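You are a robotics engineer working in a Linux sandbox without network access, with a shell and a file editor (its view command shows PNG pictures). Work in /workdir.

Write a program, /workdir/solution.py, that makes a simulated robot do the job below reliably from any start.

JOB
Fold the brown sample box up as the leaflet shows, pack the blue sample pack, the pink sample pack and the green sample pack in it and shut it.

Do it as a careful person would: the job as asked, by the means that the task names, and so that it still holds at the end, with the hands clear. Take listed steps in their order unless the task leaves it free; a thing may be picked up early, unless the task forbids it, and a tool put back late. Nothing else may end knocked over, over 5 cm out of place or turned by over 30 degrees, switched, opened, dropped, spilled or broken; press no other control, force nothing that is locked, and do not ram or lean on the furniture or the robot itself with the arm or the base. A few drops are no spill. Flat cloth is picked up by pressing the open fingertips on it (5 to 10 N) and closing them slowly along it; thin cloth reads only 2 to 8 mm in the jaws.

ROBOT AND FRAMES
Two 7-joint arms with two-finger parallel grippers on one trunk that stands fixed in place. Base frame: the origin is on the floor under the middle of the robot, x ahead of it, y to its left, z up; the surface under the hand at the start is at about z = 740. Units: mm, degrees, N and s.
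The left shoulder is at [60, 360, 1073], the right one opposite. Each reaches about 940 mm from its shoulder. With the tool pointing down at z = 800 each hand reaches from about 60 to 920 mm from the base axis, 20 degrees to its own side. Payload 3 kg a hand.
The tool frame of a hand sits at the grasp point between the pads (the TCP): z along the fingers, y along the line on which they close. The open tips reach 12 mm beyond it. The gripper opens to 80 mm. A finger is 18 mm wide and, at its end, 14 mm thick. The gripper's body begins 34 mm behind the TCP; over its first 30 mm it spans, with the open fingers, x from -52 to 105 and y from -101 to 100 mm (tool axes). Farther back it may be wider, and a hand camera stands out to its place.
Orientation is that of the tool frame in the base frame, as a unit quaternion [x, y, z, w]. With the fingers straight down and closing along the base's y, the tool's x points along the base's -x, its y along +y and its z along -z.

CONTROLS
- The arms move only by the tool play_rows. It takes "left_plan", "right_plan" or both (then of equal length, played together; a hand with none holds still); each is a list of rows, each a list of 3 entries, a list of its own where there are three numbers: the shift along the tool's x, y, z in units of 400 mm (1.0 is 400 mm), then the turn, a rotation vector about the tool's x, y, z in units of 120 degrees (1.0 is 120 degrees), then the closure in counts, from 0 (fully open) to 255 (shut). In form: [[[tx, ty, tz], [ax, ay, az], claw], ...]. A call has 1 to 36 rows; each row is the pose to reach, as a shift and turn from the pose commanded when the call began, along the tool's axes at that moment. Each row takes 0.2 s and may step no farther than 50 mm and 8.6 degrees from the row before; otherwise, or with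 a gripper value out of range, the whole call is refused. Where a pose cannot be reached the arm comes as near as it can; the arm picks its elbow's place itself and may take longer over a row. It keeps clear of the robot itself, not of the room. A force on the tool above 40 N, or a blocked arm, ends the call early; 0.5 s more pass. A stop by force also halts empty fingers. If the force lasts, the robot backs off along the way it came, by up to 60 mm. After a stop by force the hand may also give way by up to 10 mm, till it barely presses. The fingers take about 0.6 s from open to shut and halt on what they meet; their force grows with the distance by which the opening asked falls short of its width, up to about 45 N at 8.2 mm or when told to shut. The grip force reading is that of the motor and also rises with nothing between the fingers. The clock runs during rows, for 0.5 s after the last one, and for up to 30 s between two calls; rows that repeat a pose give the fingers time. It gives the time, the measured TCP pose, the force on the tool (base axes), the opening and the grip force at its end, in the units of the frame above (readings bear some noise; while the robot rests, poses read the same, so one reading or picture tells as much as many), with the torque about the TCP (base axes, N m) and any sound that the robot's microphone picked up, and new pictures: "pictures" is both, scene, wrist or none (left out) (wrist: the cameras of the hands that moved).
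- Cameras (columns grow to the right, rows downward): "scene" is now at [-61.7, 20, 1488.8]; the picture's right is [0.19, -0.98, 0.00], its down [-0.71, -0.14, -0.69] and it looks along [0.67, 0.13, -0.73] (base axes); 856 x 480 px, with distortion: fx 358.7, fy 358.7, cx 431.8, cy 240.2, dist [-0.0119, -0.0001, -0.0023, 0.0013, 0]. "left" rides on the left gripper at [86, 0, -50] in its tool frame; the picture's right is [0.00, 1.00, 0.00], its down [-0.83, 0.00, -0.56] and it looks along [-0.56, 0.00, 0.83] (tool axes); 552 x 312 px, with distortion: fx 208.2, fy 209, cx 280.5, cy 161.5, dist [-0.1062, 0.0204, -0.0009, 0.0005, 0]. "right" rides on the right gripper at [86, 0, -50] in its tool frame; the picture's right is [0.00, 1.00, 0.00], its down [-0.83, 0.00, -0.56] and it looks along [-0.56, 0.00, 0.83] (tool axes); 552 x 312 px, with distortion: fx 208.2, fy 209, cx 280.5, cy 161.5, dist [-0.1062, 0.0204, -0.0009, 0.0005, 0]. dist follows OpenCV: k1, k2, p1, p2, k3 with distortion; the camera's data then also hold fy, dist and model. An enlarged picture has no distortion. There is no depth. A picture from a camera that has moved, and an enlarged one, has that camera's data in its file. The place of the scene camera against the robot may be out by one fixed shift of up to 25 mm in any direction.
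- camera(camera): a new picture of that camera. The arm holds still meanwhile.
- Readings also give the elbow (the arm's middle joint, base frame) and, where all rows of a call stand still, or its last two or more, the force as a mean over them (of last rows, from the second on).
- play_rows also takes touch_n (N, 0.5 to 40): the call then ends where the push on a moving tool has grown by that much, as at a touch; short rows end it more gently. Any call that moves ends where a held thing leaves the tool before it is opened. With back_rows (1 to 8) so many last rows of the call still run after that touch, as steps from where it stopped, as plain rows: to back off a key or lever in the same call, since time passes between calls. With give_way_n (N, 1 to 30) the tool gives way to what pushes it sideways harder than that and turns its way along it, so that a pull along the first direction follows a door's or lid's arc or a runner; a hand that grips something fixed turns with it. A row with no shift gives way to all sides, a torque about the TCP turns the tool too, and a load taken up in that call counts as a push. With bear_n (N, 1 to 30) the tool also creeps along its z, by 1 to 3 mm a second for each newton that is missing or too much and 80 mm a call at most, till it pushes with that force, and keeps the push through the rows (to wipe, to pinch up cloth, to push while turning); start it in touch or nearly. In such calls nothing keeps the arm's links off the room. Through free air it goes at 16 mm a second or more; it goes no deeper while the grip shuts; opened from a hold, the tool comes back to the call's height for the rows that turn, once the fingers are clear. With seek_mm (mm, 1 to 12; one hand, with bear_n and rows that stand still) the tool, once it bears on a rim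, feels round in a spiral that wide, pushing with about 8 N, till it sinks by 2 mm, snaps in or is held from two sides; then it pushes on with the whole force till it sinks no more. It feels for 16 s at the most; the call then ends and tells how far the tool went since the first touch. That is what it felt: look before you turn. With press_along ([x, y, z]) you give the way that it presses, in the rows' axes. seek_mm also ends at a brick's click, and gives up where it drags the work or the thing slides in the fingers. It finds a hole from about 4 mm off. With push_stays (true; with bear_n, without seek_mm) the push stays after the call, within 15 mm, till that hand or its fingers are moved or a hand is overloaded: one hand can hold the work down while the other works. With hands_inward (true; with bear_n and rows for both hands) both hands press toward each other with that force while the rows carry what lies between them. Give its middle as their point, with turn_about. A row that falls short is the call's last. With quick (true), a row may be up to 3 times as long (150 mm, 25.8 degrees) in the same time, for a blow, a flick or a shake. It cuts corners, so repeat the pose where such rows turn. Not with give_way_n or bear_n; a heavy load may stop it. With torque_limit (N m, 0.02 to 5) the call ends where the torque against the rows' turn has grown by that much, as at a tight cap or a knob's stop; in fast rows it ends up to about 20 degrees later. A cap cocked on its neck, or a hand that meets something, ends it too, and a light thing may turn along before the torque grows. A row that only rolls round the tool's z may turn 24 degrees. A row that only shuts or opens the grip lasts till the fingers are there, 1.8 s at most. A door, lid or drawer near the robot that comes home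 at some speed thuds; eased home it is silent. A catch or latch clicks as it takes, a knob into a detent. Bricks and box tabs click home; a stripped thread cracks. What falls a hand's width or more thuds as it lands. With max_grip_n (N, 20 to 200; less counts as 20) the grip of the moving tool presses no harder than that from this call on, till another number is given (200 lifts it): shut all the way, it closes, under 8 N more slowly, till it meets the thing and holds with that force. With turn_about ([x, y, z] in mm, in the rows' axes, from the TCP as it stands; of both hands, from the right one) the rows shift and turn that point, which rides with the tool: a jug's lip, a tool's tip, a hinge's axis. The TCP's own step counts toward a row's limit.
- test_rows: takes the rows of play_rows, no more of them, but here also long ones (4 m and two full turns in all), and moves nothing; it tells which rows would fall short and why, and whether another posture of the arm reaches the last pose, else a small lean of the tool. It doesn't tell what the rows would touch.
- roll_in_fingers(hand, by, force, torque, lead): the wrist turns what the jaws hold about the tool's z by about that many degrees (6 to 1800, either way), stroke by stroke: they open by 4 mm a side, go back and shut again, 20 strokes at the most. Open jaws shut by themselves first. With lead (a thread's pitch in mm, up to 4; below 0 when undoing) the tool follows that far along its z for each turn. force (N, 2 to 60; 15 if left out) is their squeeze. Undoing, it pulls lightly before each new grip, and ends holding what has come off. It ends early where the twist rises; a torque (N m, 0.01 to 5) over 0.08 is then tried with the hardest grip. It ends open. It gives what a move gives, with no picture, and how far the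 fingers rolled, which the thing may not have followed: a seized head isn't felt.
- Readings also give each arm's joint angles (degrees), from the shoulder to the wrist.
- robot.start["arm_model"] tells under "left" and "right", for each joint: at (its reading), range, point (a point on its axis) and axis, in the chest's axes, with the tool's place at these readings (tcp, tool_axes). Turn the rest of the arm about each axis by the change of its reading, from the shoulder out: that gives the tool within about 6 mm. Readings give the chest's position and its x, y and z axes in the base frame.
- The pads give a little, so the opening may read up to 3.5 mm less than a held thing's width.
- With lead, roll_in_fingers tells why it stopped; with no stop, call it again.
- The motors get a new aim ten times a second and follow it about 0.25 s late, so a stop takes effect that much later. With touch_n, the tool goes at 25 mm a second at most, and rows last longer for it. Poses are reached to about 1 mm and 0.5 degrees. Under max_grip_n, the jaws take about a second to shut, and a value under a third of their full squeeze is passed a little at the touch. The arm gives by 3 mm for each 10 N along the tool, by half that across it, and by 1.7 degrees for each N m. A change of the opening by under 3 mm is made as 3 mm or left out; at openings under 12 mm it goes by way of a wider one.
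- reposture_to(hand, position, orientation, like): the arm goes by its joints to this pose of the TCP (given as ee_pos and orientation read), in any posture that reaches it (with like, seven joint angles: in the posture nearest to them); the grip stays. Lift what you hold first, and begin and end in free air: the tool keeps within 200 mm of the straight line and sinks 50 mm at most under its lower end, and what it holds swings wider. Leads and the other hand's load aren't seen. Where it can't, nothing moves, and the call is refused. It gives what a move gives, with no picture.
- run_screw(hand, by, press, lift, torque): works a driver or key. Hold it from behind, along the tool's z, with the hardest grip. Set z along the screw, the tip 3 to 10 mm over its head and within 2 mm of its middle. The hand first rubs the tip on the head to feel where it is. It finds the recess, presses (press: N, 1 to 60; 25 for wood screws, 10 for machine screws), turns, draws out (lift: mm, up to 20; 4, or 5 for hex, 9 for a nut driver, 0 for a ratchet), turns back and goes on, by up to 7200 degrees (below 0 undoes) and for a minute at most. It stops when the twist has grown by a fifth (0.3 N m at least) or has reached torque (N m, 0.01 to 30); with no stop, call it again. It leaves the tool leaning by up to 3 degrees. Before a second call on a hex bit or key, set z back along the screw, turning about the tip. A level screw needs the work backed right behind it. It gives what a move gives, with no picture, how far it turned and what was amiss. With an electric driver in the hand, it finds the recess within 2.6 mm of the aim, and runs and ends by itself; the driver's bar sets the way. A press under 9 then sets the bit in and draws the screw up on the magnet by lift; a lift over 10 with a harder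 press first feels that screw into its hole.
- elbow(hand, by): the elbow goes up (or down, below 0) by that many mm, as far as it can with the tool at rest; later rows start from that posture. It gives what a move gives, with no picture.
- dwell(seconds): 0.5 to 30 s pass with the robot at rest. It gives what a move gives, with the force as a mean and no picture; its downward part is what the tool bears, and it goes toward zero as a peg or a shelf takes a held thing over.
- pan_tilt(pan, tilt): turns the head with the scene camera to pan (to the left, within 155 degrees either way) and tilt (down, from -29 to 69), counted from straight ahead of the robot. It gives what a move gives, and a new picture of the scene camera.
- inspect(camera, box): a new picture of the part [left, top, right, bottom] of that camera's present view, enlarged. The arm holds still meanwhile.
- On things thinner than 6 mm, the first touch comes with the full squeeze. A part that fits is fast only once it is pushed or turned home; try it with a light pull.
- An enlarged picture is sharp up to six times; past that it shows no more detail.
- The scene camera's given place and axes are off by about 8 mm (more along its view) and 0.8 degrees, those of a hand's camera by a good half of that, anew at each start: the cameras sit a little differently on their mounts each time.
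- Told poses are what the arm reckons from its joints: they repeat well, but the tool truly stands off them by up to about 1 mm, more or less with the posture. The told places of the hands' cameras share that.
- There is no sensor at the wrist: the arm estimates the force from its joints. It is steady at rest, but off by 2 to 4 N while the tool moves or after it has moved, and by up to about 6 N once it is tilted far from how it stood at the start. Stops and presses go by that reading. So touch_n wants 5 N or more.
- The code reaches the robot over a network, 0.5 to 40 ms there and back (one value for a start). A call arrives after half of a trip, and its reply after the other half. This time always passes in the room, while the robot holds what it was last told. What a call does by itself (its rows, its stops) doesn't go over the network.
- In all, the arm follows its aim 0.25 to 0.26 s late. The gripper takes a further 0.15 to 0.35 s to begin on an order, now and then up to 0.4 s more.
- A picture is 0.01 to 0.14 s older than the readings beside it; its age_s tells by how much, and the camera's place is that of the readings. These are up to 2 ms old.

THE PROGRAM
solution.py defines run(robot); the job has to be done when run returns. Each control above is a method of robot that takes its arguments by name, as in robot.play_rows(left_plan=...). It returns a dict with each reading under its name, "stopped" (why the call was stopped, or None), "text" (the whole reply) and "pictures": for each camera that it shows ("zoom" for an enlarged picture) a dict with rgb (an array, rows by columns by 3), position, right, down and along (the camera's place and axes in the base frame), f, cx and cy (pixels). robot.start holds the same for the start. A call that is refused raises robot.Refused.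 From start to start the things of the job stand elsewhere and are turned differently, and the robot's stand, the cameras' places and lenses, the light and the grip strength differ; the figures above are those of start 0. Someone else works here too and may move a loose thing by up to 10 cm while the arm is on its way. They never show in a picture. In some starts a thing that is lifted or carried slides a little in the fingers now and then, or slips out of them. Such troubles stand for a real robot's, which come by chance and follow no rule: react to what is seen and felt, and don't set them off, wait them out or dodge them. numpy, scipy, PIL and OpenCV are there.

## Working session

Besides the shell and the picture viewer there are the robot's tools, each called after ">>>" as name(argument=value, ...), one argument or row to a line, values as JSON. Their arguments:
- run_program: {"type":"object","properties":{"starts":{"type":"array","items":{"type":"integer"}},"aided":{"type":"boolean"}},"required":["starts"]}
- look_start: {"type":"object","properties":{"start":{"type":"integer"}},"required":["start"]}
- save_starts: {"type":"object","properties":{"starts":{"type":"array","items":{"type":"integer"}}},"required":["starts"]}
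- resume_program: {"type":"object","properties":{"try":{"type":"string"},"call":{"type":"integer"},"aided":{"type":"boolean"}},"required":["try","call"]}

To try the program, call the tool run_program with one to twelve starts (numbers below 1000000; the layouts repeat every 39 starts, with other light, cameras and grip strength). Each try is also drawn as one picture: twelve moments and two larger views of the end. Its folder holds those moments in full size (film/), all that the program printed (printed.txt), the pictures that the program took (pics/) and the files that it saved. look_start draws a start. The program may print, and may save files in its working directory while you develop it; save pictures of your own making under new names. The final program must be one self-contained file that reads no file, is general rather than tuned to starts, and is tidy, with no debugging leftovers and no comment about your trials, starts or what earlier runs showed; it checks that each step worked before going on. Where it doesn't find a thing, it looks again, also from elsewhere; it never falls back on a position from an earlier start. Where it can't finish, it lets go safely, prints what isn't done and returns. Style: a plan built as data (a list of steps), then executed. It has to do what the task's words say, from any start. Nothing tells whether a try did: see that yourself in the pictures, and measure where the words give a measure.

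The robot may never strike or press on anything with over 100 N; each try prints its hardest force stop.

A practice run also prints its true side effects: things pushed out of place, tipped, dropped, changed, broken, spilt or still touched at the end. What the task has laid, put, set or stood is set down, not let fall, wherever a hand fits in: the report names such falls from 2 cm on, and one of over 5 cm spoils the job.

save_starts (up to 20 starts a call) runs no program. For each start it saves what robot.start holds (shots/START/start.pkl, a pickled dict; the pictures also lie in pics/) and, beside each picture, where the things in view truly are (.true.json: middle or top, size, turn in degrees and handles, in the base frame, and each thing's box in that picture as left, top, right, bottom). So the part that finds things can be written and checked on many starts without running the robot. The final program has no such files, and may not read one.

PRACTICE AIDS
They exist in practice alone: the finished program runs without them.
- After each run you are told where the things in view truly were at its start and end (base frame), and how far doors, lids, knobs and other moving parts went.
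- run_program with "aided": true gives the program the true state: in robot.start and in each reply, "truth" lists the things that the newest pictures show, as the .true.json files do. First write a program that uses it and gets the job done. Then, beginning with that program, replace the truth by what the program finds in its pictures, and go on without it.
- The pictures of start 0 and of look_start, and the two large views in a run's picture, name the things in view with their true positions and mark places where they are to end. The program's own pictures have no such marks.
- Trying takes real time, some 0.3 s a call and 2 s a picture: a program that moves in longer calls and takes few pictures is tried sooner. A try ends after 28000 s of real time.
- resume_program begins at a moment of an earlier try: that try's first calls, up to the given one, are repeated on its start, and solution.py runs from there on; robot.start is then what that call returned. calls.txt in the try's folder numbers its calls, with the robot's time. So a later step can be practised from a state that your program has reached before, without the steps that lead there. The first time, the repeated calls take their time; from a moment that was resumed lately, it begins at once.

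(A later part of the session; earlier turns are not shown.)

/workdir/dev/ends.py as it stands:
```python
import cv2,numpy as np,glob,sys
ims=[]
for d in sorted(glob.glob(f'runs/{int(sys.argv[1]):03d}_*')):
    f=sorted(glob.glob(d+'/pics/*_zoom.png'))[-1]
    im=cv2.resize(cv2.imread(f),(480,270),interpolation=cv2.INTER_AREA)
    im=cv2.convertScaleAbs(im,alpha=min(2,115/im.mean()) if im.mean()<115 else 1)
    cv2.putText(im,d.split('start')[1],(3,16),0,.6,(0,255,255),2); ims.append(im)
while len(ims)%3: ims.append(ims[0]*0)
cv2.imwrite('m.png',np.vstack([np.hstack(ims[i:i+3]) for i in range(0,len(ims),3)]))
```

```bash
cd /workdir && diff solution_clean_v10.py solution.py
```

```text
297a298,306
>     def release(self, hand):
>         """Sets a held pack down, and opens jaws that are closed on anything else."""
>         width = self.width(hand)
>         if self.holds_pack(hand):
>             self.feel(hand, self.aim[hand].raised(TABLE - self.aim[hand].p[2]), 7)
>             self.grip(hand, width + 6, max_grip_n=200)
>         elif 1.5 < width < 30 or width > self.aim[hand].gap + 1.5:
>             self.grip(hand, np.clip(42, width + 12, width + 30))
> 
299c308
<         """Sets down what is held, draws the hands back along their fingers (the steadying one last) and parks them."""
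---
>         """Frees the hands, draws them back along their fingers (the steadying one last) and parks them."""
301,307c310,314
<             with suppress(Trouble):
<                 if self.holds_pack(hand):
<                     self.feel(hand, self.aim[hand].raised(TABLE - self.aim[hand].p[2]), 7)
<                     self.grip(hand, self.width(hand) + 6, max_grip_n=200)
<                 elif 1.5 < self.width(hand) < 30:
<                     self.grip(hand, min(self.width(hand) + 30, 42))
<                 self.go(hand, self.aim[hand].moved(-self.aim[hand].R[:, 2] * 60), step=15)
---
>             for _ in range(3):
>                 with suppress(Trouble):
>                     self.release(hand)
>                     self.go(hand, self.aim[hand].moved(-self.aim[hand].R[:, 2] * 60), step=15)
>                     break
1017,1018c1024,1028
<         for hand in HANDS:
<             self.arms.settle(hand)
---
>         try:
>             for hand in HANDS:
>                 self.arms.settle(hand)
>         except Trouble:
>             self.arms.let_go()      # where the joints find no way, rows do
1300,1301c1310,1313
<             path = [jaws(point, 20, 70, -1) for point in outer_face]
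<             path += [jaws(outer_face[-1], 20, gap, -1) for gap in (62, 53, 44, 44)]
---
>             leans = np.linspace(20, 36, len(outer_face))      # the leading finger passes over the free edge
>             path = [jaws(point, lean, 70, -1) for point, lean in zip(outer_face, leans)]
>             course = ((36, 62), (36, 53), (36, 44), (36, 44), (32, 44), (28, 44), (24, 44), (20, 44))
>             path += [jaws(outer_face[-1], lean, gap, -1) for lean, gap in course]
1311,1327c1323,1325
<         # Where the tabs scrape on the floor, a firm squeeze lifts them.  After that the jaws only
<         # guide the inner wall: squeezed, it could not slide down.
<         upright = partial(jaws, vec(-78.3, 20), 0)
<         arms.go('left', *[upright(8.5)] * 4)
<         for _ in range(4):
<             if arms.width('left') < 10.3:
<                 break
<             for gap in (0, 20, 8.5):
<                 arms.go('left', *[upright(gap)] * 4)
<         clicks = arms.clicks
<         arms.go('left', jaws(vec(-78.3, 4), 0, 8.5), step=4)
<         arms.bear('left', 26, free)
<         for _ in range(2):
<             if arms.clicks < clicks + 2:
<                 arms.go('left', *[arms.aim['left']] * 18, bear_n=30)
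<         arms.go('left', *[arms.aim['left'].opened(16)] * 18, bear_n=30)
<         arms.go('left', arms.aim['left'].raised(17), step=3)
---
>         if arms.width('left') > 36:
>             raise Trouble('the inner wall has jammed between the fingers')
>         self.drive_tabs_in(jaws(vec(-78.3, 20), 0, 0), free)
1331a1330,1354
> 
>     def drive_tabs_in(self, guide, free):
>         """Where the tabs scrape on the floor, firm squeezes take them on to their slots.
> 
>         While the palm presses, the jaws only guide the inner wall: clamped, it could not slide down.
>         If no click follows, it is guided more tightly, and lower down where the pads have more leverage.
>         """
>         arms, clicks = self.arms, self.arms.clicks
>         for squeeze, widest, palm_clear in ((8.5, 10.3, 16), (6.5, 9.7, 6), (7.5, 9.7, 6), (6.5, 9.7, 6)):
>             arms.go('left', *[guide.opened(squeeze)] * 4)
>             for _ in range(4):
>                 if arms.width('left') < widest:
>                     break
>                 for gap in (0, 20, squeeze):
>                     arms.go('left', *[guide.opened(gap)] * 4)
>             arms.go('left', arms.aim['left'].raised(-palm_clear), step=4)
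>             arms.bear('left', 26, free)
>             for _ in range(2):
>                 if arms.clicks < clicks + 2:
>                     arms.go('left', *[arms.aim['left']] * 18, bear_n=30)
>             arms.go('left', *[arms.aim['left'].opened(16)] * 18, bear_n=30)
>             arms.go('left', arms.aim['left'].raised(17), step=3)
>             if arms.clicks > clicks:
>                 break
>             guide = arms.aim['left'].raised(4)
```

>>> run_program(
  starts=[4048,4055],
)

```text
start 4048: the program ran to its end; ended at 771 s after 411 calls; force stops 0; side effects: none; picture: runs/134_start4048/film.png
truly, at the start (base frame, mm): brown sample box middle [641.0, -136.0, 741.0], turned -149.0 degrees; blue sample pack middle [607.0, 206.0, 749.0], turned -6.0 degrees; brown sample box inside top [642.0, -138.0, 743.0], turned -149.0 degrees; pink sample pack middle [796.0, 250.0, 749.0], turned 131.0 degrees; green sample pack middle [762.0, 109.0, 749.0], turned 80.0 degrees; brown sample box back wall middle [695.0, -227.0, 741.0], turned to -0.0 degrees (shut 90.0, open 0.0); brown sample box right back ear middle [596.0, -286.0, 741.0], turned to 0.0 degrees (shut 90.0, open 0.0); brown sample box right side middle [542.0, -195.0, 741.0], turned to 0.0 degrees (shut 90.0, open 0.0); brown sample box left back ear middle [794.0, -167.0, 741.0], turned to 0.0 degrees (shut 90.0, open 0.0); brown sample box left side middle [740.0, -77.0, 741.0], turned to 0.0 degrees (shut 90.0, open 0.0); brown sample box lid middle [746.0, -313.0, 741.0], turned to 0.0 degrees (shut 90.0, open 0.0); brown sample box front wall middle [587.0, -45.0, 741.0], turned to -0.0 degrees (shut 90.0, open 0.0); brown sample box wall top middle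 [573.0, -22.0, 741.0], turned to -0.0 degrees (shut 90.0, open 0.0); brown sample box right lid wing middle [657.0, -370.0, 741.0], turned to 0.0 degrees (shut 90.0, open 0.0); brown sample box left lid wing middle [839.0, -262.0, 741.0], turned to 0.0 degrees (shut 90.0, open 0.0); brown sample box right front ear middle [487.0, -103.0, 741.0], turned to -0.0 degrees (shut 90.0, open 0.0)
truly, at the end (base frame, mm): brown sample box middle [602.0, -38.0, 741.0], turned 180.0 degrees; blue sample pack middle [652.0, -43.0, 752.0], turned 87.0 degrees; pink sample pack middle [612.0, -43.0, 752.0], turned 87.0 degrees; green sample pack middle [560.0, -42.0, 752.0], turned 89.0 degrees; brown sample box right back ear middle [537.0, -116.0, 766.0], turned to 89.4 degrees (shut 90.0, open 0.0); brown sample box back wall middle [602.0, -120.0, 766.0], turned to 87.5 degrees (shut 90.0, open 0.0)
truly, parts that move: brown sample box back wall turns from 90 (shut) to 0 (open) degrees: -0 at the start, -0.3 to 90.5 on the way, 87.5 at the end; brown sample box right back ear turns from 90 (shut) to 0 (open) degrees: 0 at the start, -7.1 to 169.7 on the way, 89.4 at the end; brown sample box right side turns from 90 (shut) to 0 (open) degrees: 0 at the start, 0 to 137.9 on the way, 89.6 at the end; brown sample box left back ear turns from 90 (shut) to 0 (open) degrees: 0 at the start, -7.7 to 159.8 on the way, 89.4 at the end; brown sample box left side turns from 90 (shut) to 0 (open) degrees: 0 at the start, 0 to 138.2 on the way, 89.6 at the end; brown sample box lid turns from 90 (shut) to 0 (open) degrees: 0 at the start, -1.1 to 94.7 on the way, 94.7 at the end; brown sample box front wall turns from 90 (shut) to 0 (open) degrees: -0 at the start, -1.1 to 90.9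 on the way, 89.4 at the end; brown sample box wall top turns from 90 (shut) to 0 (open) degrees: -0 at the start, -0.4 to 88.6 on the way, 88.3 at the end
clear the packs off the work place: stopped in row 4 (left hand): the held thing left the tool; the commanded pose is now the measured one

start 4055: the program ran to its end; ended at 795 s after 427 calls; force stops 0; side effects: none; picture: runs/134_start4055/film.png
truly, at the start (base frame, mm): brown sample box middle [649.0, -147.0, 741.0], turned 142.0 degrees; blue sample pack middle [650.0, 159.0, 749.0], turned -18.0 degrees; brown sample box inside top [648.0, -148.0, 743.0], turned 142.0 degrees; pink sample pack middle [842.0, 187.0, 749.0], turned -109.0 degrees; green sample pack middle [541.0, 123.0, 749.0], turned -85.0 degrees; brown sample box back wall middle [583.0, -230.0, 741.0], turned to -0.0 degrees (shut 90.0, open 0.0); brown sample box lid middle [521.0, -309.0, 741.0], turned to -0.0 degrees (shut 90.0, open 0.0); brown sample box right back ear middle [493.0, -158.0, 741.0], turned to 0.0 degrees (shut 90.0, open 0.0); brown sample box right lid wing middle [436.0, -246.0, 741.0], turned to 0.0 degrees (shut 90.0, open 0.0); brown sample box left back ear middle [674.0, -301.0, 741.0], turned to 0.0 degrees (shut 90.0, open 0.0); brown sample box right side middle [558.0, -75.0, 741.0], turned to 0.0 degrees (shut 90.0, open 0.0); brown sample box left lid wing middle [602.0, -377.0, 741.0], turned to 0.0 degrees (shut 90.0, open 0.0); brown sample box lid flap middle [462.0, -384.0, 741.0], turned to 0.0 degrees (shut 90.0, open 0.0); brown sample box left side middle [740.0, -218.0, 741.0], turned to 0.0 degrees (shut 90.0, open 0.0); brown sample box front wall middle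 [714.0, -64.0, 741.0], turned to -0.0 degrees (shut 90.0, open 0.0); brown sample box right front ear middle [624.0, 9.0, 741.0], turned to -0.0 degrees (shut 90.0, open 0.0)
truly, at the end (base frame, mm): brown sample box middle [600.0, -36.0, 741.0], turned -180.0 degrees; blue sample pack middle [652.0, -39.0, 752.0], turned -86.0 degrees; pink sample pack middle [611.0, -46.0, 752.0], turned -86.0 degrees; green sample pack middle [558.0, -38.0, 752.0], turned -91.0 degrees; brown sample box right back ear middle [535.0, -114.0, 766.0], turned to 89.5 degrees (shut 90.0, open 0.0); brown sample box back wall middle [600.0, -118.0, 766.0], turned to 87.6 degrees (shut 90.0, open 0.0)
truly, parts that move: brown sample box back wall turns from 90 (shut) to 0 (open) degrees: -0 at the start, -0.3 to 90.5 on the way, 87.6 at the end; brown sample box lid turns from 90 (shut) to 0 (open) degrees: -0 at the start, -1.1 to 94.9 on the way, 94.9 at the end; brown sample box right back ear turns from 90 (shut) to 0 (open) degrees: 0 at the start, -4.3 to 167.7 on the way, 89.5 at the end; brown sample box right lid wing turns from 90 (shut) to 0 (open) degrees: 0 at the start, -1.3 to 156.8 on the way, 90.3 at the end; brown sample box left back ear turns from 90 (shut) to 0 (open) degrees: 0 at the start, -4.6 to 161.3 on the way, 89.4 at the end; brown sample box right side turns from 90 (shut) to 0 (open) degrees: 0 at the start, 0 to 136.6 on the way, 89.6 at the end; brown sample box left lid wing turns from 90 (shut) to 0 (open) degrees: 0 at the start, 0 to 159 on the way, 91.4 at the end; brown sample box lid flap turns from 90 (shut) to 0 (open) degrees: 0 at the start, 0 to 104.9 on the way, 84.8 at the end
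```

```bash
cd /workdir && cp solution.py solution_clean_v11.py && rm -rf src_v11 && cp -r src src_v11 && python3 dev/ends.py 134; cat runs/134_start4048/printed.txt; echo ---; cat runs/134_start4055/printed.txt
```

```text
clear the packs off the work place: stopped in row 4 (left hand): the held thing left the tool; the commanded pose is now the measured one
---
```

View /workdir/m.png

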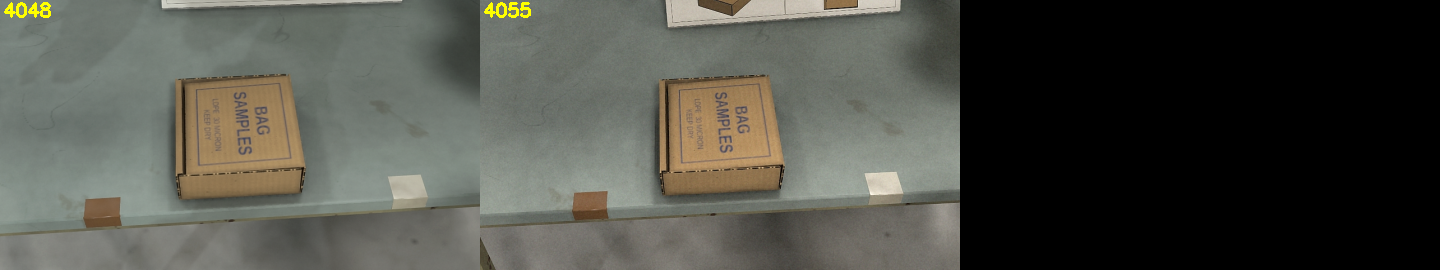

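>>> run_program(
  starts=[4057,4058,4060,4062,4063,4064,4065,4066,4067,4068,4087,4094],
)

```text
start 4057: the program ran to its end; ended at 776 s after 407 calls; force stops 0; side effects: none; picture: runs/135_start4057/film.png
truly, at the start (base frame, mm): brown sample box middle [727.0, -223.0, 741.0], turned 174.0 degrees; blue sample pack middle [622.0, 193.0, 749.0], turned -117.0 degrees; brown sample box inside top [727.0, -224.0, 743.0], turned 174.0 degrees; pink sample pack middle [755.0, 189.0, 749.0], turned 67.0 degrees; green sample pack middle [857.0, 241.0, 749.0], turned 100.0 degrees; brown sample box right side middle [612.0, -210.0, 741.0], turned to 0.0 degrees (shut 90.0, open 0.0); brown sample box right back ear middle [601.0, -315.0, 741.0], turned to 0.0 degrees (shut 90.0, open 0.0); brown sample box right front ear middle [623.0, -103.0, 741.0], turned to -0.0 degrees (shut 90.0, open 0.0); brown sample box right lid wing middle [599.0, -419.0, 741.0], turned to 0.0 degrees (shut 90.0, open 0.0); brown sample box back wall middle [715.0, -328.0, 741.0], turned to -0.0 degrees (shut 90.0, open 0.0); brown sample box front wall middle [738.0, -117.0, 741.0], turned to -0.0 degrees (shut 90.0, open 0.0); brown sample box lid middle [704.0, -428.0, 741.0], turned to 0.0 degrees (shut 90.0, open 0.0); brown sample box wall top middle [741.0, -90.0, 741.0], turned to -0.0 degrees (shut 90.0, open 0.0); brown sample box inner wall middle [744.0, -63.0, 741.0], turned to 0.0 degrees (shut 90.0, open 0.0)
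truly, at the end (base frame, mm): brown sample box middle [650.0, -36.0, 741.0], turned 180.0 degrees; blue sample pack middle [699.0, -40.0, 752.0], turned -89.0 degrees; pink sample pack middle [659.0, -44.0, 752.0], turned 91.0 degrees; green sample pack middle [609.0, -38.0, 752.0], turned 89.0 degrees; brown sample box right back ear middle [585.0, -114.0, 766.0], turned to 89.5 degrees (shut 90.0, open 0.0)
truly, parts that move: brown sample box right side turns from 90 (shut) to 0 (open) degrees: 0 at the start, 0 to 136.8 on the way, 89.6 at the end; brown sample box right back ear turns from 90 (shut) to 0 (open) degrees: 0 at the start, -4.7 to 166.1 on the way, 89.5 at the end; brown sample box right front ear turns from 90 (shut) to 0 (open) degrees: -0 at the start, -4.7 to 136.1 on the way, 89.6 at the end; brown sample box right lid wing turns from 90 (shut) to 0 (open) degrees: 0 at the start, -1.5 to 157.2 on the way, 90.5 at the end; brown sample box back wall turns from 90 (shut) to 0 (open) degrees: -0 at the start, -0.5 to 90.5 on the way, 87.5 at the end; brown sample box front wall turns from 90 (shut) to 0 (open) degrees: -0 at the start, -0.4 to 90.8 on the way, 89.4 at the end; brown sample box lid turns from 90 (shut) to 0 (open) degrees: 0 at the start, -1.2 to 94.9 on the way, 94.9 at the end; brown sample box wall top turns from 90 (shut) to 0 (open) degrees: -0 at the start, -0.5 to 89.7 on the way, 89.6 at the end

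start 4058: the program ran to its end; ended at 751 s after 386 calls; force stops 1, the hardest at 40 N; side effects: none; picture: runs/135_start4058/film.png
truly, at the start (base frame, mm): brown sample box middle [622.0, -61.0, 741.0], turned 176.0 degrees; blue sample pack middle [504.0, 286.0, 749.0], turned -129.0 degrees; brown sample box inside top [622.0, -63.0, 743.0], turned 176.0 degrees; pink sample pack middle [654.0, 263.0, 749.0], turned -16.0 degrees; green sample pack middle [780.0, 136.0, 749.0], turned -33.0 degrees; brown sample box right back ear middle [499.0, -157.0, 741.0], turned to 0.0 degrees (shut 90.0, open 0.0); brown sample box right side middle [507.0, -52.0, 741.0], turned to 0.0 degrees (shut 90.0, open 0.0); brown sample box right lid wing middle [501.0, -262.0, 741.0], turned to 0.0 degrees (shut 90.0, open 0.0); brown sample box back wall middle [614.0, -167.0, 741.0], turned to -0.0 degrees (shut 90.0, open 0.0); brown sample box lid middle [606.0, -267.0, 741.0], turned to 0.0 degrees (shut 90.0, open 0.0); brown sample box right front ear middle [515.0, 55.0, 741.0], turned to -0.0 degrees (shut 90.0, open 0.0); brown sample box lid flap middle [599.0, -363.0, 741.0], turned to 0.0 degrees (shut 90.0, open 0.0); brown sample box left back ear middle [729.0, -175.0, 741.0], turned to 0.0 degrees (shut 90.0, open 0.0); brown sample box front wall middle [630.0, 44.0, 741.0], turned to -0.0 degrees (shut 90.0, open 0.0); brown sample box left lid wing middle [711.0, -278.0, 741.0], turned to 0.0 degrees (shut 90.0, open 0.0); brown sample box left side middle [737.0, -70.0, 741.0], turned to 0.0 degrees (shut 90.0, open 0.0)
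truly, at the end (base frame, mm): brown sample box middle [555.0, -38.0, 741.0], turned 179.0 degrees; blue sample pack middle [605.0, -42.0, 752.0], turned -92.0 degrees; pink sample pack middle [564.0, -44.0, 752.0], turned -92.0 degrees; green sample pack middle [514.0, -41.0, 752.0], turned -92.0 degrees; brown sample box right back ear middle [489.0, -116.0, 766.0], turned to 89.4 degrees (shut 90.0, open 0.0); brown sample box back wall middle [554.0, -121.0, 766.0], turned to 87.5 degrees (shut 90.0, open 0.0); brown sample box left back ear middle [619.0, -118.0, 766.0], turned to 89.4 degrees (shut 90.0, open 0.0)
truly, parts that move: brown sample box right back ear turns from 90 (shut) to 0 (open) degrees: 0 at the start, -4.3 to 167.8 on the way, 89.4 at the end; brown sample box right side turns from 90 (shut) to 0 (open) degrees: 0 at the start, 0 to 136.6 on the way, 89.6 at the end; brown sample box right lid wing turns from 90 (shut) to 0 (open) degrees: 0 at the start, -0.8 to 158.3 on the way, 90.9 at the end; brown sample box back wall turns from 90 (shut) to 0 (open) degrees: -0 at the start, -0.7 to 90.5 on the way, 87.5 at the end; brown sample box lid turns from 90 (shut) to 0 (open) degrees: 0 at the start, -1.2 to 94.9 on the way, 94.9 at the end; brown sample box right front ear turns from 90 (shut) to 0 (open) degrees: -0 at the start, -4.3 to 135.4 on the way, 89.6 at the end; brown sample box lid flap turns from 90 (shut) to 0 (open) degrees: 0 at the start, 0 to 105.4 on the way, 84.8 at the end; brown sample box left back ear turns from 90 (shut) to 0 (open) degrees: 0 at the start, -7.4 to 161.8 on the way, 89.4 at the end
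shut the lid: stopped in row 2 (left hand): the force on the tool passed its limit at 40 N (the readings are from after the stop); the commanded pose is now the measured one

start 4060: the program ran to its end; ended at 757 s after 398 calls; force stops 0; side effects: none; picture: runs/135_start4060/film.png
truly, at the start (base frame, mm): brown sample box middle [626.0, -77.0, 741.0], turned 152.0 degrees; blue sample pack middle [537.0, 165.0, 749.0], turned 73.0 degrees; brown sample box inside top [625.0, -79.0, 743.0], turned 152.0 degrees; pink sample pack middle [747.0, 149.0, 749.0], turned -96.0 degrees; green sample pack middle [786.0, 323.0, 749.0], turned 57.0 degrees; brown sample box left side middle [728.0, -132.0, 741.0], turned to 0.0 degrees (shut 90.0, open 0.0); brown sample box left back ear middle [678.0, -225.0, 741.0], turned to 0.0 degrees (shut 90.0, open 0.0); brown sample box back wall middle [576.0, -171.0, 741.0], turned to -0.0 degrees (shut 90.0, open 0.0); brown sample box left front ear middle [778.0, -37.0, 741.0], turned to -0.0 degrees (shut 90.0, open 0.0); brown sample box front wall middle [676.0, 16.0, 741.0], turned to -0.0 degrees (shut 90.0, open 0.0); brown sample box wall top middle [689.0, 40.0, 741.0], turned to -0.0 degrees (shut 90.0, open 0.0); brown sample box left lid wing middle [620.0, -312.0, 741.0], turned to 0.0 degrees (shut 90.0, open 0.0); brown sample box right front ear middle [575.0, 72.0, 741.0], turned to -0.0 degrees (shut 90.0, open 0.0); brown sample box right side middle [524.0, -23.0, 741.0], turned to 0.0 degrees (shut 90.0, open 0.0); brown sample box lid middle [529.0, -259.0, 741.0], turned to 0.0 degrees (shut 90.0, open 0.0); brown sample box inner wall middle [701.0, 64.0, 741.0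], turned to 0.0 degrees (shut 90.0, open 0.0)
truly, at the end (base frame, mm): brown sample box middle [582.0, -40.0, 741.0], turned 179.0 degrees; blue sample pack middle [630.0, -43.0, 752.0], turned 88.0 degrees; brown sample box inside top [582.0, -42.0, 743.0], turned 179.0 degrees; pink sample pack middle [590.0, -42.0, 752.0], turned -92.0 degrees; green sample pack middle [541.0, -40.0, 752.0], turned 89.0 degrees; brown sample box right back ear middle [516.0, -117.0, 766.0], turned to 89.4 degrees (shut 90.0, open 0.0); brown sample box back wall middle [580.0, -123.0, 766.0], turned to 87.6 degrees (shut 90.0, open 0.0); brown sample box left back ear middle [645.0, -120.0, 766.0], turned to 89.4 degrees (shut 90.0, open 0.0)
truly, parts that move: brown sample box left side turns from 90 (shut) to 0 (open) degrees: 0 at the start, 0 to 138 on the way, 89.6 at the end; brown sample box left back ear turns from 90 (shut) to 0 (open) degrees: 0 at the start, -7.2 to 167.2 on the way, 89.4 at the end; brown sample box back wall turns from 90 (shut) to 0 (open) degrees: -0 at the start, -0.5 to 90.5 on the way, 87.6 at the end; brown sample box left front ear turns from 90 (shut) to 0 (open) degrees: -0 at the start, -7.2 to 136.2 on the way, 89.6 at the end; brown sample box front wall turns from 90 (shut) to 0 (open) degrees: -0 at the start, -0.8 to 90.6 on the way, 89.4 at the end; brown sample box wall top turns from 90 (shut) to 0 (open) degrees: -0 at the start, -0.6 to 89.4 on the way, 89.1 at the end; brown sample box left lid wing turns from 90 (shut) to 0 (open) degrees: 0 at the start, 0 to 159.5 on the way, 91.5 at the end; brown sample box right front ear turns from 90 (shut) to 0 (open) degrees: -0 at the start, -4 to 136.4 on the way, 89.6 at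 the end

start 4062: the program ran to its end; ended at 819 s after 434 calls; force stops 1, the hardest at 40 N; side effects: none; picture: runs/135_start4062/film.png
truly, at the start (base frame, mm): brown sample box middle [572.0, -347.0, 741.0], turned -144.0 degrees; blue sample pack middle [552.0, -70.0, 749.0], turned 87.0 degrees; brown sample box inside top [573.0, -348.0, 743.0], turned -144.0 degrees; pink sample pack middle [788.0, 48.0, 749.0], turned 177.0 degrees; green sample pack middle [659.0, -92.0, 749.0], turned 168.0 degrees; brown sample box right side middle [478.0, -415.0, 741.0], turned to 0.0 degrees (shut 90.0, open 0.0); brown sample box front wall middle [510.0, -261.0, 741.0], turned to -0.0 degrees (shut 90.0, open 0.0); brown sample box right front ear middle [416.0, -328.0, 741.0], turned to -0.0 degrees (shut 90.0, open 0.0); brown sample box wall top middle [494.0, -239.0, 741.0], turned to -0.0 degrees (shut 90.0, open 0.0); brown sample box back wall middle [634.0, -433.0, 741.0], turned to -0.0 degrees (shut 90.0, open 0.0); brown sample box right back ear middle [540.0, -500.0, 741.0], turned to 0.0 degrees (shut 90.0, open 0.0); brown sample box inner wall middle [478.0, -217.0, 741.0], turned to 0.0 degrees (shut 90.0, open 0.0); brown sample box left side middle [666.0, -279.0, 741.0], turned to 0.0 degrees (shut 90.0, open 0.0); brown sample box left front ear middle [603.0, -192.0, 741.0], turned to -0.0 degrees (shut 90.0, open 0.0); brown sample box left back ear middle [727.0, -365.0, 741.0], turned to 0.0 degrees (shut 90.0, open 0.0); brown sample box lid middle [693.0, -514.0, 741.0], turned to 0.0 degrees (shut 90.0, open 0.0)
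truly, at the end (base frame, mm): brown sample box middle [531.0, -51.0, 741.0], turned 179.0 degrees; blue sample pack middle [582.0, -57.0, 752.0], turned 88.0 degrees; pink sample pack middle [541.0, -56.0, 752.0], turned -92.0 degrees; green sample pack middle [488.0, -54.0, 752.0], turned 89.0 degrees; brown sample box right back ear middle [466.0, -129.0, 766.0], turned to 89.5 degrees (shut 90.0, open 0.0); brown sample box back wall middle [530.0, -134.0, 766.0], turned to 87.5 degrees (shut 90.0, open 0.0); brown sample box left back ear middle [595.0, -130.0, 766.0], turned to 89.5 degrees (shut 90.0, open 0.0)
truly, parts that move: brown sample box right side turns from 90 (shut) to 0 (open) degrees: 0 at the start, 0 to 138.3 on the way, 89.6 at the end; brown sample box front wall turns from 90 (shut) to 0 (open) degrees: -0 at the start, -1.8 to 90.6 on the way, 89.4 at the end; brown sample box right front ear turns from 90 (shut) to 0 (open) degrees: -0 at the start, -7.9 to 136.2 on the way, 89.6 at the end; brown sample box wall top turns from 90 (shut) to 0 (open) degrees: -0 at the start, -0.4 to 89.2 on the way, 89 at the end; brown sample box back wall turns from 90 (shut) to 0 (open) degrees: -0 at the start, -0.6 to 90.5 on the way, 87.5 at the end; brown sample box right back ear turns from 90 (shut) to 0 (open) degrees: 0 at the start, -7.9 to 169 on the way, 89.5 at the end; brown sample box inner wall turns from 90 (shut) to 0 (open) degrees: 0 at the start, 0 to 114.5 on the way, 91.6 at the end; brown sample box left side turns from 90 (shut) to 0 (open) degrees: 0 at the start, 0 to 138.4 on the way, 89.6 at the end
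fold the front ears in: stopped in row 1 (right hand): the force on the tool passed its limit at 40 N (the readings are from after the stop); the commanded pose is now the measured one

start 4063: the program ran to its end; ended at 769 s after 408 calls; force stops 0; side effects: none; picture: runs/135_start4063/film.png
truly, at the start (base frame, mm): brown sample box middle [592.0, -219.0, 741.0], turned -173.0 degrees; blue sample pack middle [627.0, 65.0, 749.0], turned -139.0 degrees; brown sample box inside top [592.0, -221.0, 743.0], turned -173.0 degrees; pink sample pack middle [573.0, 228.0, 749.0], turned -76.0 degrees; green sample pack middle [776.0, 153.0, 749.0], turned 135.0 degrees; brown sample box back wall middle [605.0, -324.0, 741.0], turned to -0.0 degrees (shut 90.0, open 0.0); brown sample box left side middle [706.0, -204.0, 741.0], turned to 0.0 degrees (shut 90.0, open 0.0); brown sample box right side middle [477.0, -234.0, 741.0], turned to 0.0 degrees (shut 90.0, open 0.0); brown sample box front wall middle [578.0, -114.0, 741.0], turned to -0.0 degrees (shut 90.0, open 0.0); brown sample box left back ear middle [720.0, -309.0, 741.0], turned to 0.0 degrees (shut 90.0, open 0.0); brown sample box right back ear middle [491.0, -338.0, 741.0], turned to 0.0 degrees (shut 90.0, open 0.0); brown sample box wall top middle [574.0, -87.0, 741.0], turned to -0.0 degrees (shut 90.0, open 0.0); brown sample box left front ear middle [692.0, -98.0, 741.0], turned to -0.0 degrees (shut 90.0, open 0.0); brown sample box right front ear middle [463.0, -128.0, 741.0], turned to -0.0 degrees (shut 90.0, open 0.0); brown sample box inner wall middle [571.0, -60.0, 741.0], turned to 0.0 degrees (shut 90.0, open 0.0); brown sample box lid middle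 [618.0, -424.0, 741.0], turned to 0.0 degrees (shut 90.0, open 0.0)
truly, at the end (base frame, mm): brown sample box middle [577.0, -36.0, 741.0], turned 179.0 degrees; blue sample pack middle [626.0, -37.0, 752.0], turned -92.0 degrees; pink sample pack middle [586.0, -38.0, 752.0], turned -92.0 degrees; green sample pack middle [537.0, -32.0, 752.0], turned 88.0 degrees; brown sample box right back ear middle [510.0, -113.0, 766.0], turned to 89.4 degrees (shut 90.0, open 0.0); brown sample box back wall middle [575.0, -118.0, 766.0], turned to 87.9 degrees (shut 90.0, open 0.0)
truly, parts that move: brown sample box back wall turns from 90 (shut) to 0 (open) degrees: -0 at the start, -1.1 to 90.5 on the way, 87.9 at the end; brown sample box left side turns from 90 (shut) to 0 (open) degrees: 0 at the start, 0 to 137.5 on the way, 89.6 at the end; brown sample box right side turns from 90 (shut) to 0 (open) degrees: 0 at the start, 0 to 137.7 on the way, 89.6 at the end; brown sample box front wall turns from 90 (shut) to 0 (open) degrees: -0 at the start, -0.1 to 90.8 on the way, 89.4 at the end; brown sample box left back ear turns from 90 (shut) to 0 (open) degrees: 0 at the start, -6.2 to 166.9 on the way, 89.4 at the end; brown sample box right back ear turns from 90 (shut) to 0 (open) degrees: 0 at the start, -6.6 to 162.3 on the way, 89.4 at the end; brown sample box wall top turns from 90 (shut) to 0 (open) degrees: -0 at the start, -0.5 to 87.9 on the way, 87.1 at the end; brown sample box left front ear turns from 90 (shut) to 0 (open) degrees: -0 at the start, -6.2 to 136.8 on the way, 89.6 at the end
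fold the near side up: the fingertip has slipped off the edge

start 4064: the program ran to its end; ended at 813 s after 441 calls; force stops 0; side effects: none; picture: runs/135_start4064/film.png
truly, at the start (base frame, mm): brown sample box middle [636.0, -311.0, 741.0], turned -173.0 degrees; blue sample pack middle [631.0, -17.0, 749.0], turned -118.0 degrees; brown sample box inside top [636.0, -312.0, 743.0], turned -173.0 degrees; pink sample pack middle [511.0, 15.0, 749.0], turned -89.0 degrees; green sample pack middle [779.0, 63.0, 749.0], turned 17.0 degrees; brown sample box right side middle [521.0, -325.0, 741.0], turned to 0.0 degrees (shut 90.0, open 0.0); brown sample box right back ear middle [534.0, -429.0, 741.0], turned to 0.0 degrees (shut 90.0, open 0.0); brown sample box right front ear middle [508.0, -218.0, 741.0], turned to -0.0 degrees (shut 90.0, open 0.0); brown sample box right lid wing middle [557.0, -531.0, 741.0], turned to 0.0 degrees (shut 90.0, open 0.0); brown sample box back wall middle [649.0, -416.0, 741.0], turned to -0.0 degrees (shut 90.0, open 0.0); brown sample box front wall middle [623.0, -206.0, 741.0], turned to -0.0 degrees (shut 90.0, open 0.0); brown sample box lid middle [661.0, -515.0, 741.0], turned to 0.0 degrees (shut 90.0, open 0.0); brown sample box wall top middle [620.0, -179.0, 741.0], turned to -0.0 degrees (shut 90.0, open 0.0); brown sample box inner wall middle [616.0, -152.0, 741.0], turned to 0.0 degrees (shut 90.0, open 0.0); brown sample box left side middle [751.0, -296.0, 741.0], turned to 0.0 degrees (shut 90.0, open 0.0); brown sample box left back ear middle [764.0, -401.0, 741.0], turned to 0.0 degrees (shut 90.0, open 0.0)
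truly, at the end (base frame, mm): brown sample box middle [568.0, -36.0, 741.0], turned 180.0 degrees; blue sample pack middle [619.0, -40.0, 752.0], turned -91.0 degrees; brown sample box inside top [568.0, -38.0, 743.0], turned 180.0 degrees; pink sample pack middle [578.0, -38.0, 752.0], turned -91.0 degrees; green sample pack middle [526.0, -36.0, 752.0], turned 90.0 degrees; brown sample box right back ear middle [503.0, -114.0, 766.0], turned to 89.5 degrees (shut 90.0, open 0.0); brown sample box back wall middle [568.0, -118.0, 766.0], turned to 87.5 degrees (shut 90.0, open 0.0)
truly, parts that move: brown sample box right side turns from 90 (shut) to 0 (open) degrees: 0 at the start, 0 to 135.9 on the way, 89.6 at the end; brown sample box right back ear turns from 90 (shut) to 0 (open) degrees: 0 at the start, -2.8 to 167.7 on the way, 89.5 at the end; brown sample box right front ear turns from 90 (shut) to 0 (open) degrees: -0 at the start, -2.9 to 137.5 on the way, 89.6 at the end; brown sample box right lid wing turns from 90 (shut) to 0 (open) degrees: 0 at the start, 0 to 156 on the way, 89.8 at the end; brown sample box back wall turns from 90 (shut) to 0 (open) degrees: -0 at the start, -1.8 to 90.5 on the way, 87.5 at the end; brown sample box front wall turns from 90 (shut) to 0 (open) degrees: -0 at the start, -0 to 90.6 on the way, 89.4 at the end; brown sample box lid turns from 90 (shut) to 0 (open) degrees: 0 at the start, -1 to 94.7 on the way, 94.7 at the end; brown sample box wall top turns from 90 (shut) to 0 (open) degrees: -0 at the start, -0.4 to 89.5 on the way, 89.4 at the end

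start 4065: the program ran to its end; ended at 722 s after 377 calls; force stops 0; side effects: none; picture: runs/135_start4065/film.png
truly, at the start (base frame, mm): brown sample box middle [560.0, -22.0, 741.0], turned 169.0 degrees; blue sample pack middle [555.0, 391.0, 749.0], turned -125.0 degrees; brown sample box inside top [560.0, -24.0, 743.0], turned 169.0 degrees; pink sample pack middle [591.0, 249.0, 749.0], turned -105.0 degrees; green sample pack middle [691.0, 360.0, 749.0], turned -7.0 degrees; brown sample box right side middle [447.0, 0.0, 741.0], turned to 0.0 degrees (shut 90.0, open 0.0); brown sample box right back ear middle [427.0, -103.0, 741.0], turned to 0.0 degrees (shut 90.0, open 0.0); brown sample box right front ear middle [467.0, 106.0, 741.0], turned to -0.0 degrees (shut 90.0, open 0.0); brown sample box back wall middle [540.0, -126.0, 741.0], turned to -0.0 degrees (shut 90.0, open 0.0); brown sample box right lid wing middle [416.0, -207.0, 741.0], turned to 0.0 degrees (shut 90.0, open 0.0); brown sample box front wall middle [581.0, 82.0, 741.0], turned to -0.0 degrees (shut 90.0, open 0.0); brown sample box lid middle [520.0, -225.0, 741.0], turned to 0.0 degrees (shut 90.0, open 0.0); brown sample box wall top middle [586.0, 109.0, 741.0], turned to -0.0 degrees (shut 90.0, open 0.0); brown sample box inner wall middle [591.0, 135.0, 741.0], turned to 0.0 degrees (shut 90.0, open 0.0); brown sample box left side middle [674.0, -44.0, 741.0], turned to 0.0 degrees (shut 90.0, open 0.0); brown sample box left back ear middle [653.0, -148.0, 741.0], turned to 0.0 degrees (shut 90.0, open 0.0)
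truly, at the end (base frame, mm): brown sample box middle [576.0, -45.0, 741.0], turned 178.0 degrees; blue sample pack middle [625.0, -49.0, 752.0], turned -92.0 degrees; pink sample pack middle [585.0, -52.0, 752.0], turned -92.0 degrees; green sample pack middle [534.0, -46.0, 752.0], turned 87.0 degrees; brown sample box right back ear middle [508.0, -121.0, 766.0], turned to 89.6 degrees (shut 90.0, open 0.0); brown sample box back wall middle [573.0, -128.0, 766.0], turned to 87.6 degrees (shut 90.0, open 0.0); brown sample box left back ear middle [637.0, -126.0, 766.0], turned to 89.4 degrees (shut 90.0, open 0.0)
truly, parts that move: brown sample box right side turns from 90 (shut) to 0 (open) degrees: 0 at the start, 0 to 136.5 on the way, 89.6 at the end; brown sample box right back ear turns from 90 (shut) to 0 (open) degrees: 0 at the start, -4.1 to 165.5 on the way, 89.6 at the end; brown sample box right front ear turns from 90 (shut) to 0 (open) degrees: -0 at the start, -4.2 to 135.1 on the way, 89.6 at the end; brown sample box back wall turns from 90 (shut) to 0 (open) degrees: -0 at the start, -0.2 to 90.5 on the way, 87.6 at the end; brown sample box right lid wing turns from 90 (shut) to 0 (open) degrees: 0 at the start, -0.1 to 156.8 on the way, 90.1 at the end; brown sample box front wall turns from 90 (shut) to 0 (open) degrees: -0 at the start, -1 to 90.8 on the way, 89.4 at the end; brown sample box lid turns from 90 (shut) to 0 (open) degrees: 0 at the start, -1.1 to 94.8 on the way, 94.8 at the end; brown sample box wall top turns from 90 (shut) to 0 (open) degrees: -0 at the start, -0.3 to 90.2 on the way, 89.9 at the end
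pack the pink pack: stopped in row 8 (left hand): the held thing left the tool; the commanded pose is now the measured one

start 4066: the program ran to its end; ended at 762 s after 395 calls; force stops 0; side effects: none; picture: runs/135_start4066/film.png
truly, at the start (base frame, mm): brown sample box middle [577.0, 4.0, 741.0], turned -179.0 degrees; blue sample pack middle [639.0, 332.0, 749.0], turned -175.0 degrees; brown sample box inside top [577.0, 2.0, 743.0], turned -179.0 degrees; pink sample pack middle [569.0, 249.0, 749.0], turned -6.0 degrees; green sample pack middle [843.0, 336.0, 749.0], turned 37.0 degrees; brown sample box left back ear middle [694.0, -100.0, 741.0], turned to 0.0 degrees (shut 90.0, open 0.0); brown sample box left lid wing middle [686.0, -204.0, 741.0], turned to 0.0 degrees (shut 90.0, open 0.0); brown sample box back wall middle [579.0, -102.0, 741.0], turned to -0.0 degrees (shut 90.0, open 0.0); brown sample box lid middle [580.0, -202.0, 741.0], turned to 0.0 degrees (shut 90.0, open 0.0); brown sample box left side middle [693.0, 6.0, 741.0], turned to 0.0 degrees (shut 90.0, open 0.0); leaflet middle [941.0, -34.0, 873.0], turned -92.0 degrees; brown sample box lid flap middle [582.0, -298.0, 741.0], turned to 0.0 degrees (shut 90.0, open 0.0); brown sample box inner wall middle [575.0, 164.0, 741.0], turned to 0.0 degrees (shut 90.0, open 0.0); brown sample box right lid wing middle [475.0, -207.0, 741.0], turned to 0.0 degrees (shut 90.0, open 0.0); brown sample box right back ear middle [463.0, -103.0, 741.0], turned to 0.0 degrees (shut 90.0, open 0.0); brown sample box wall top middle [576.0, 137.0, 741.0], turned to -0.0 degrees (shut 90.0, open 0.0)
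truly, at the end (base frame, mm): brown sample box middle [572.0, -38.0, 741.0], turned 180.0 degrees; blue sample pack middle [622.0, -41.0, 752.0], turned -90.0 degrees; pink sample pack middle [582.0, -42.0, 752.0], turned 90.0 degrees; green sample pack middle [532.0, -42.0, 752.0], turned 89.0 degrees; brown sample box right back ear middle [507.0, -116.0, 766.0], turned to 89.4 degrees (shut 90.0, open 0.0); brown sample box back wall middle [571.0, -120.0, 766.0], turned to 87.9 degrees (shut 90.0, open 0.0); brown sample box left back ear middle [636.0, -116.0, 766.0], turned to 89.4 degrees (shut 90.0, open 0.0)
truly, parts that move: brown sample box left back ear turns from 90 (shut) to 0 (open) degrees: 0 at the start, -7.5 to 165.1 on the way, 89.4 at the end; brown sample box left lid wing turns from 90 (shut) to 0 (open) degrees: 0 at the start, 0 to 159.1 on the way, 91.2 at the end; brown sample box back wall turns from 90 (shut) to 0 (open) degrees: -0 at the start, -0.2 to 90.5 on the way, 87.9 at the end; brown sample box lid turns from 90 (shut) to 0 (open) degrees: 0 at the start, -1.1 to 94.6 on the way, 94.6 at the end; brown sample box left side turns from 90 (shut) to 0 (open) degrees: 0 at the start, 0 to 138.2 on the way, 89.6 at the end; brown sample box lid flap turns from 90 (shut) to 0 (open) degrees: 0 at the start, 0 to 103.1 on the way, 85.1 at the end; brown sample box inner wall turns from 90 (shut) to 0 (open) degrees: 0 at the start, 0 to 109.3 on the way, 89.8 at the end; brown sample box right lid wing turns from 90 (shut) to 0 (open) degrees: 0 at the start, 0 to 156.2 on the way, 89.7 at the end

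start 4067: the program ran to its end; ended at 851 s after 453 calls; force stops 2, the hardest at 40 N; side effects: none; picture: runs/135_start4067/film.png
truly, at the start (base frame, mm): brown sample box middle [646.0, -124.0, 741.0], turned -173.0 degrees; blue sample pack middle [704.0, 147.0, 749.0], turned 156.0 degrees; brown sample box inside top [646.0, -125.0, 743.0], turned -173.0 degrees; pink sample pack middle [503.0, 144.0, 749.0], turned 62.0 degrees; green sample pack middle [616.0, 270.0, 749.0], turned 169.0 degrees; brown sample box right side middle [531.0, -137.0, 741.0], turned to 0.0 degrees (shut 90.0, open 0.0); brown sample box right front ear middle [518.0, -31.0, 741.0], turned to -0.0 degrees (shut 90.0, open 0.0); brown sample box right back ear middle [544.0, -242.0, 741.0], turned to 0.0 degrees (shut 90.0, open 0.0); brown sample box front wall middle [633.0, -19.0, 741.0], turned to -0.0 degrees (shut 90.0, open 0.0); brown sample box back wall middle [659.0, -229.0, 741.0], turned to -0.0 degrees (shut 90.0, open 0.0); brown sample box wall top middle [630.0, 9.0, 741.0], turned to -0.0 degrees (shut 90.0, open 0.0); brown sample box inner wall middle [627.0, 35.0, 741.0], turned to 0.0 degrees (shut 90.0, open 0.0); brown sample box left side middle [761.0, -110.0, 741.0], turned to 0.0 degrees (shut 90.0, open 0.0); brown sample box right lid wing middle [566.0, -344.0, 741.0], turned to 0.0 degrees (shut 90.0, open 0.0); brown sample box left front ear middle [748.0, -3.0, 741.0], turned to -0.0 degrees (shut 90.0, open 0.0); brown sample box lid middle [671.0, -328.0, 741.0], turned to 0.0 degrees (shut 90.0, open 0.0)
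truly, at the end (base frame, mm): brown sample box middle [550.0, -41.0, 741.0], turned 179.0 degrees; blue sample pack middle [600.0, -44.0, 752.0], turned 89.0 degrees; brown sample box inside top [550.0, -43.0, 743.0], turned 179.0 degrees; pink sample pack middle [560.0, -44.0, 752.0], turned 89.0 degrees; green sample pack middle [509.0, -42.0, 752.0], turned 89.0 degrees; brown sample box right back ear middle [485.0, -119.0, 766.0], turned to 89.4 degrees (shut 90.0, open 0.0); brown sample box back wall middle [549.0, -124.0, 766.0], turned to 87.5 degrees (shut 90.0, open 0.0); brown sample box left back ear middle [614.0, -121.0, 766.0], turned to 89.4 degrees (shut 90.0, open 0.0)
truly, parts that move: brown sample box right side turns from 90 (shut) to 0 (open) degrees: 0 at the start, 0 to 136.1 on the way, 89.6 at the end; brown sample box right front ear turns from 90 (shut) to 0 (open) degrees: -0 at the start, -3.4 to 135.6 on the way, 89.6 at the end; brown sample box right back ear turns from 90 (shut) to 0 (open) degrees: 0 at the start, -3.4 to 167.1 on the way, 89.4 at the end; brown sample box front wall turns from 90 (shut) to 0 (open) degrees: -0 at the start, -0.1 to 90.8 on the way, 89.4 at the end; brown sample box back wall turns from 90 (shut) to 0 (open) degrees: -0 at the start, -0.2 to 90.5 on the way, 87.5 at the end; brown sample box wall top turns from 90 (shut) to 0 (open) degrees: -0 at the start, -0.4 to 87.5 on the way, 87.2 at the end; brown sample box inner wall turns from 90 (shut) to 0 (open) degrees: 0 at the start, -0.1 to 112.4 on the way, 91.9 at the end; brown sample box left side turns from 90 (shut) to 0 (open) degrees: 0 at the start, 0 to 138 on the way, 89.6 at the end
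fold the near side up: stopped in row 8 (left hand): the force on the tool passed its limit at 40 N (the readings are from after the stop); the commanded pose is now the measured one
fold the near side up: stopped in row 2 (left hand): the force on the tool passed its limit at 40 N (the readings are from after the stop); the commanded pose is now the measured one
pack the blue pack: stopped in row 4 (left hand): the held thing left the tool; the commanded pose is now the measured one

start 4068: the program ran to its end; ended at 844 s after 456 calls; force stops 2, the hardest at 40 N; side effects: none; picture: runs/135_start4068/film.png
truly, at the start (base frame, mm): brown sample box middle [650.0, -188.0, 741.0], turned -160.0 degrees; blue sample pack middle [573.0, 111.0, 749.0], turned 28.0 degrees; brown sample box inside top [651.0, -190.0, 743.0], turned -160.0 degrees; pink sample pack middle [867.0, 14.0, 749.0], turned -115.0 degrees; green sample pack middle [760.0, 50.0, 749.0], turned -77.0 degrees; brown sample box right side middle [541.0, -228.0, 741.0], turned to 0.0 degrees (shut 90.0, open 0.0); brown sample box right back ear middle [578.0, -327.0, 741.0], turned to 0.0 degrees (shut 90.0, open 0.0); brown sample box back wall middle [687.0, -287.0, 741.0], turned to -0.0 degrees (shut 90.0, open 0.0); brown sample box right front ear middle [504.0, -127.0, 741.0], turned to -0.0 degrees (shut 90.0, open 0.0); brown sample box right lid wing middle [624.0, -421.0, 741.0], turned to 0.0 degrees (shut 90.0, open 0.0); brown sample box front wall middle [613.0, -89.0, 741.0], turned to -0.0 degrees (shut 90.0, open 0.0); brown sample box lid middle [722.0, -381.0, 741.0], turned to 0.0 degrees (shut 90.0, open 0.0); brown sample box wall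 top middle [604.0, -63.0, 741.0], turned to -0.0 degrees (shut 90.0, open 0.0); brown sample box left side middle [758.0, -148.0, 741.0], turned to 0.0 degrees (shut 90.0, open 0.0); brown sample box inner wall middle [594.0, -38.0, 741.0], turned to 0.0 degrees (shut 90.0, open 0.0); brown sample box left back ear middle [795.0, -247.0, 741.0], turned to 0.0 degrees (shut 90.0, open 0.0)
truly, at the end (base frame, mm): brown sample box middle [605.0, -38.0, 741.0], turned 180.0 degrees; blue sample pack middle [653.0, -42.0, 752.0], turned 90.0 degrees; pink sample pack middle [613.0, -48.0, 752.0], turned -90.0 degrees; green sample pack middle [564.0, -41.0, 752.0], turned -90.0 degrees; brown sample box right back ear middle [540.0, -117.0, 766.0], turned to 89.4 degrees (shut 90.0, open 0.0); brown sample box back wall middle [605.0, -121.0, 766.0], turned to 87.9 degrees (shut 90.0, open 0.0)
truly, parts that move: brown sample box right side turns from 90 (shut) to 0 (open) degrees: 0 at the start, 0 to 137.2 on the way, 89.6 at the end; brown sample box right back ear turns from 90 (shut) to 0 (open) degrees: 0 at the start, -5.6 to 165.6 on the way, 89.4 at the end; brown sample box back wall turns from 90 (shut) to 0 (open) degrees: -0 at the start, -0.4 to 90.5 on the way, 87.9 at the end; brown sample box right front ear turns from 90 (shut) to 0 (open) degrees: -0 at the start, -5.7 to 135.5 on the way, 89.6 at the end; brown sample box right lid wing turns from 90 (shut) to 0 (open) degrees: 0 at the start, -0.7 to 156.9 on the way, 90.3 at the end; brown sample box front wall turns from 90 (shut) to 0 (open) degrees: -0 at the start, -0.8 to 90.8 on the way, 89.4 at the end; brown sample box lid turns from 90 (shut) to 0 (open) degrees: 0 at the start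, -1.1 to 94.6 on the way, 94.6 at the end; brown sample box wall top turns from 90 (shut) to 0 (open) degrees: -0 at the start, -0.4 to 90.2 on the way, 90.1 at the end
fold the near side up: stopped in row 3 (left hand): the force on the tool passed its limit at 40 N (the readings are from after the stop); the commanded pose is now the measured one
fold the near side up: stopped in row 3 (left hand): the force on the tool passed its limit at 40 N (the readings are from after the stop); the commanded pose is now the measured one

start 4087: the program ran to its end; ended at 739 s after 392 calls; force stops 0; side effects: none; picture: runs/135_start4087/film.png
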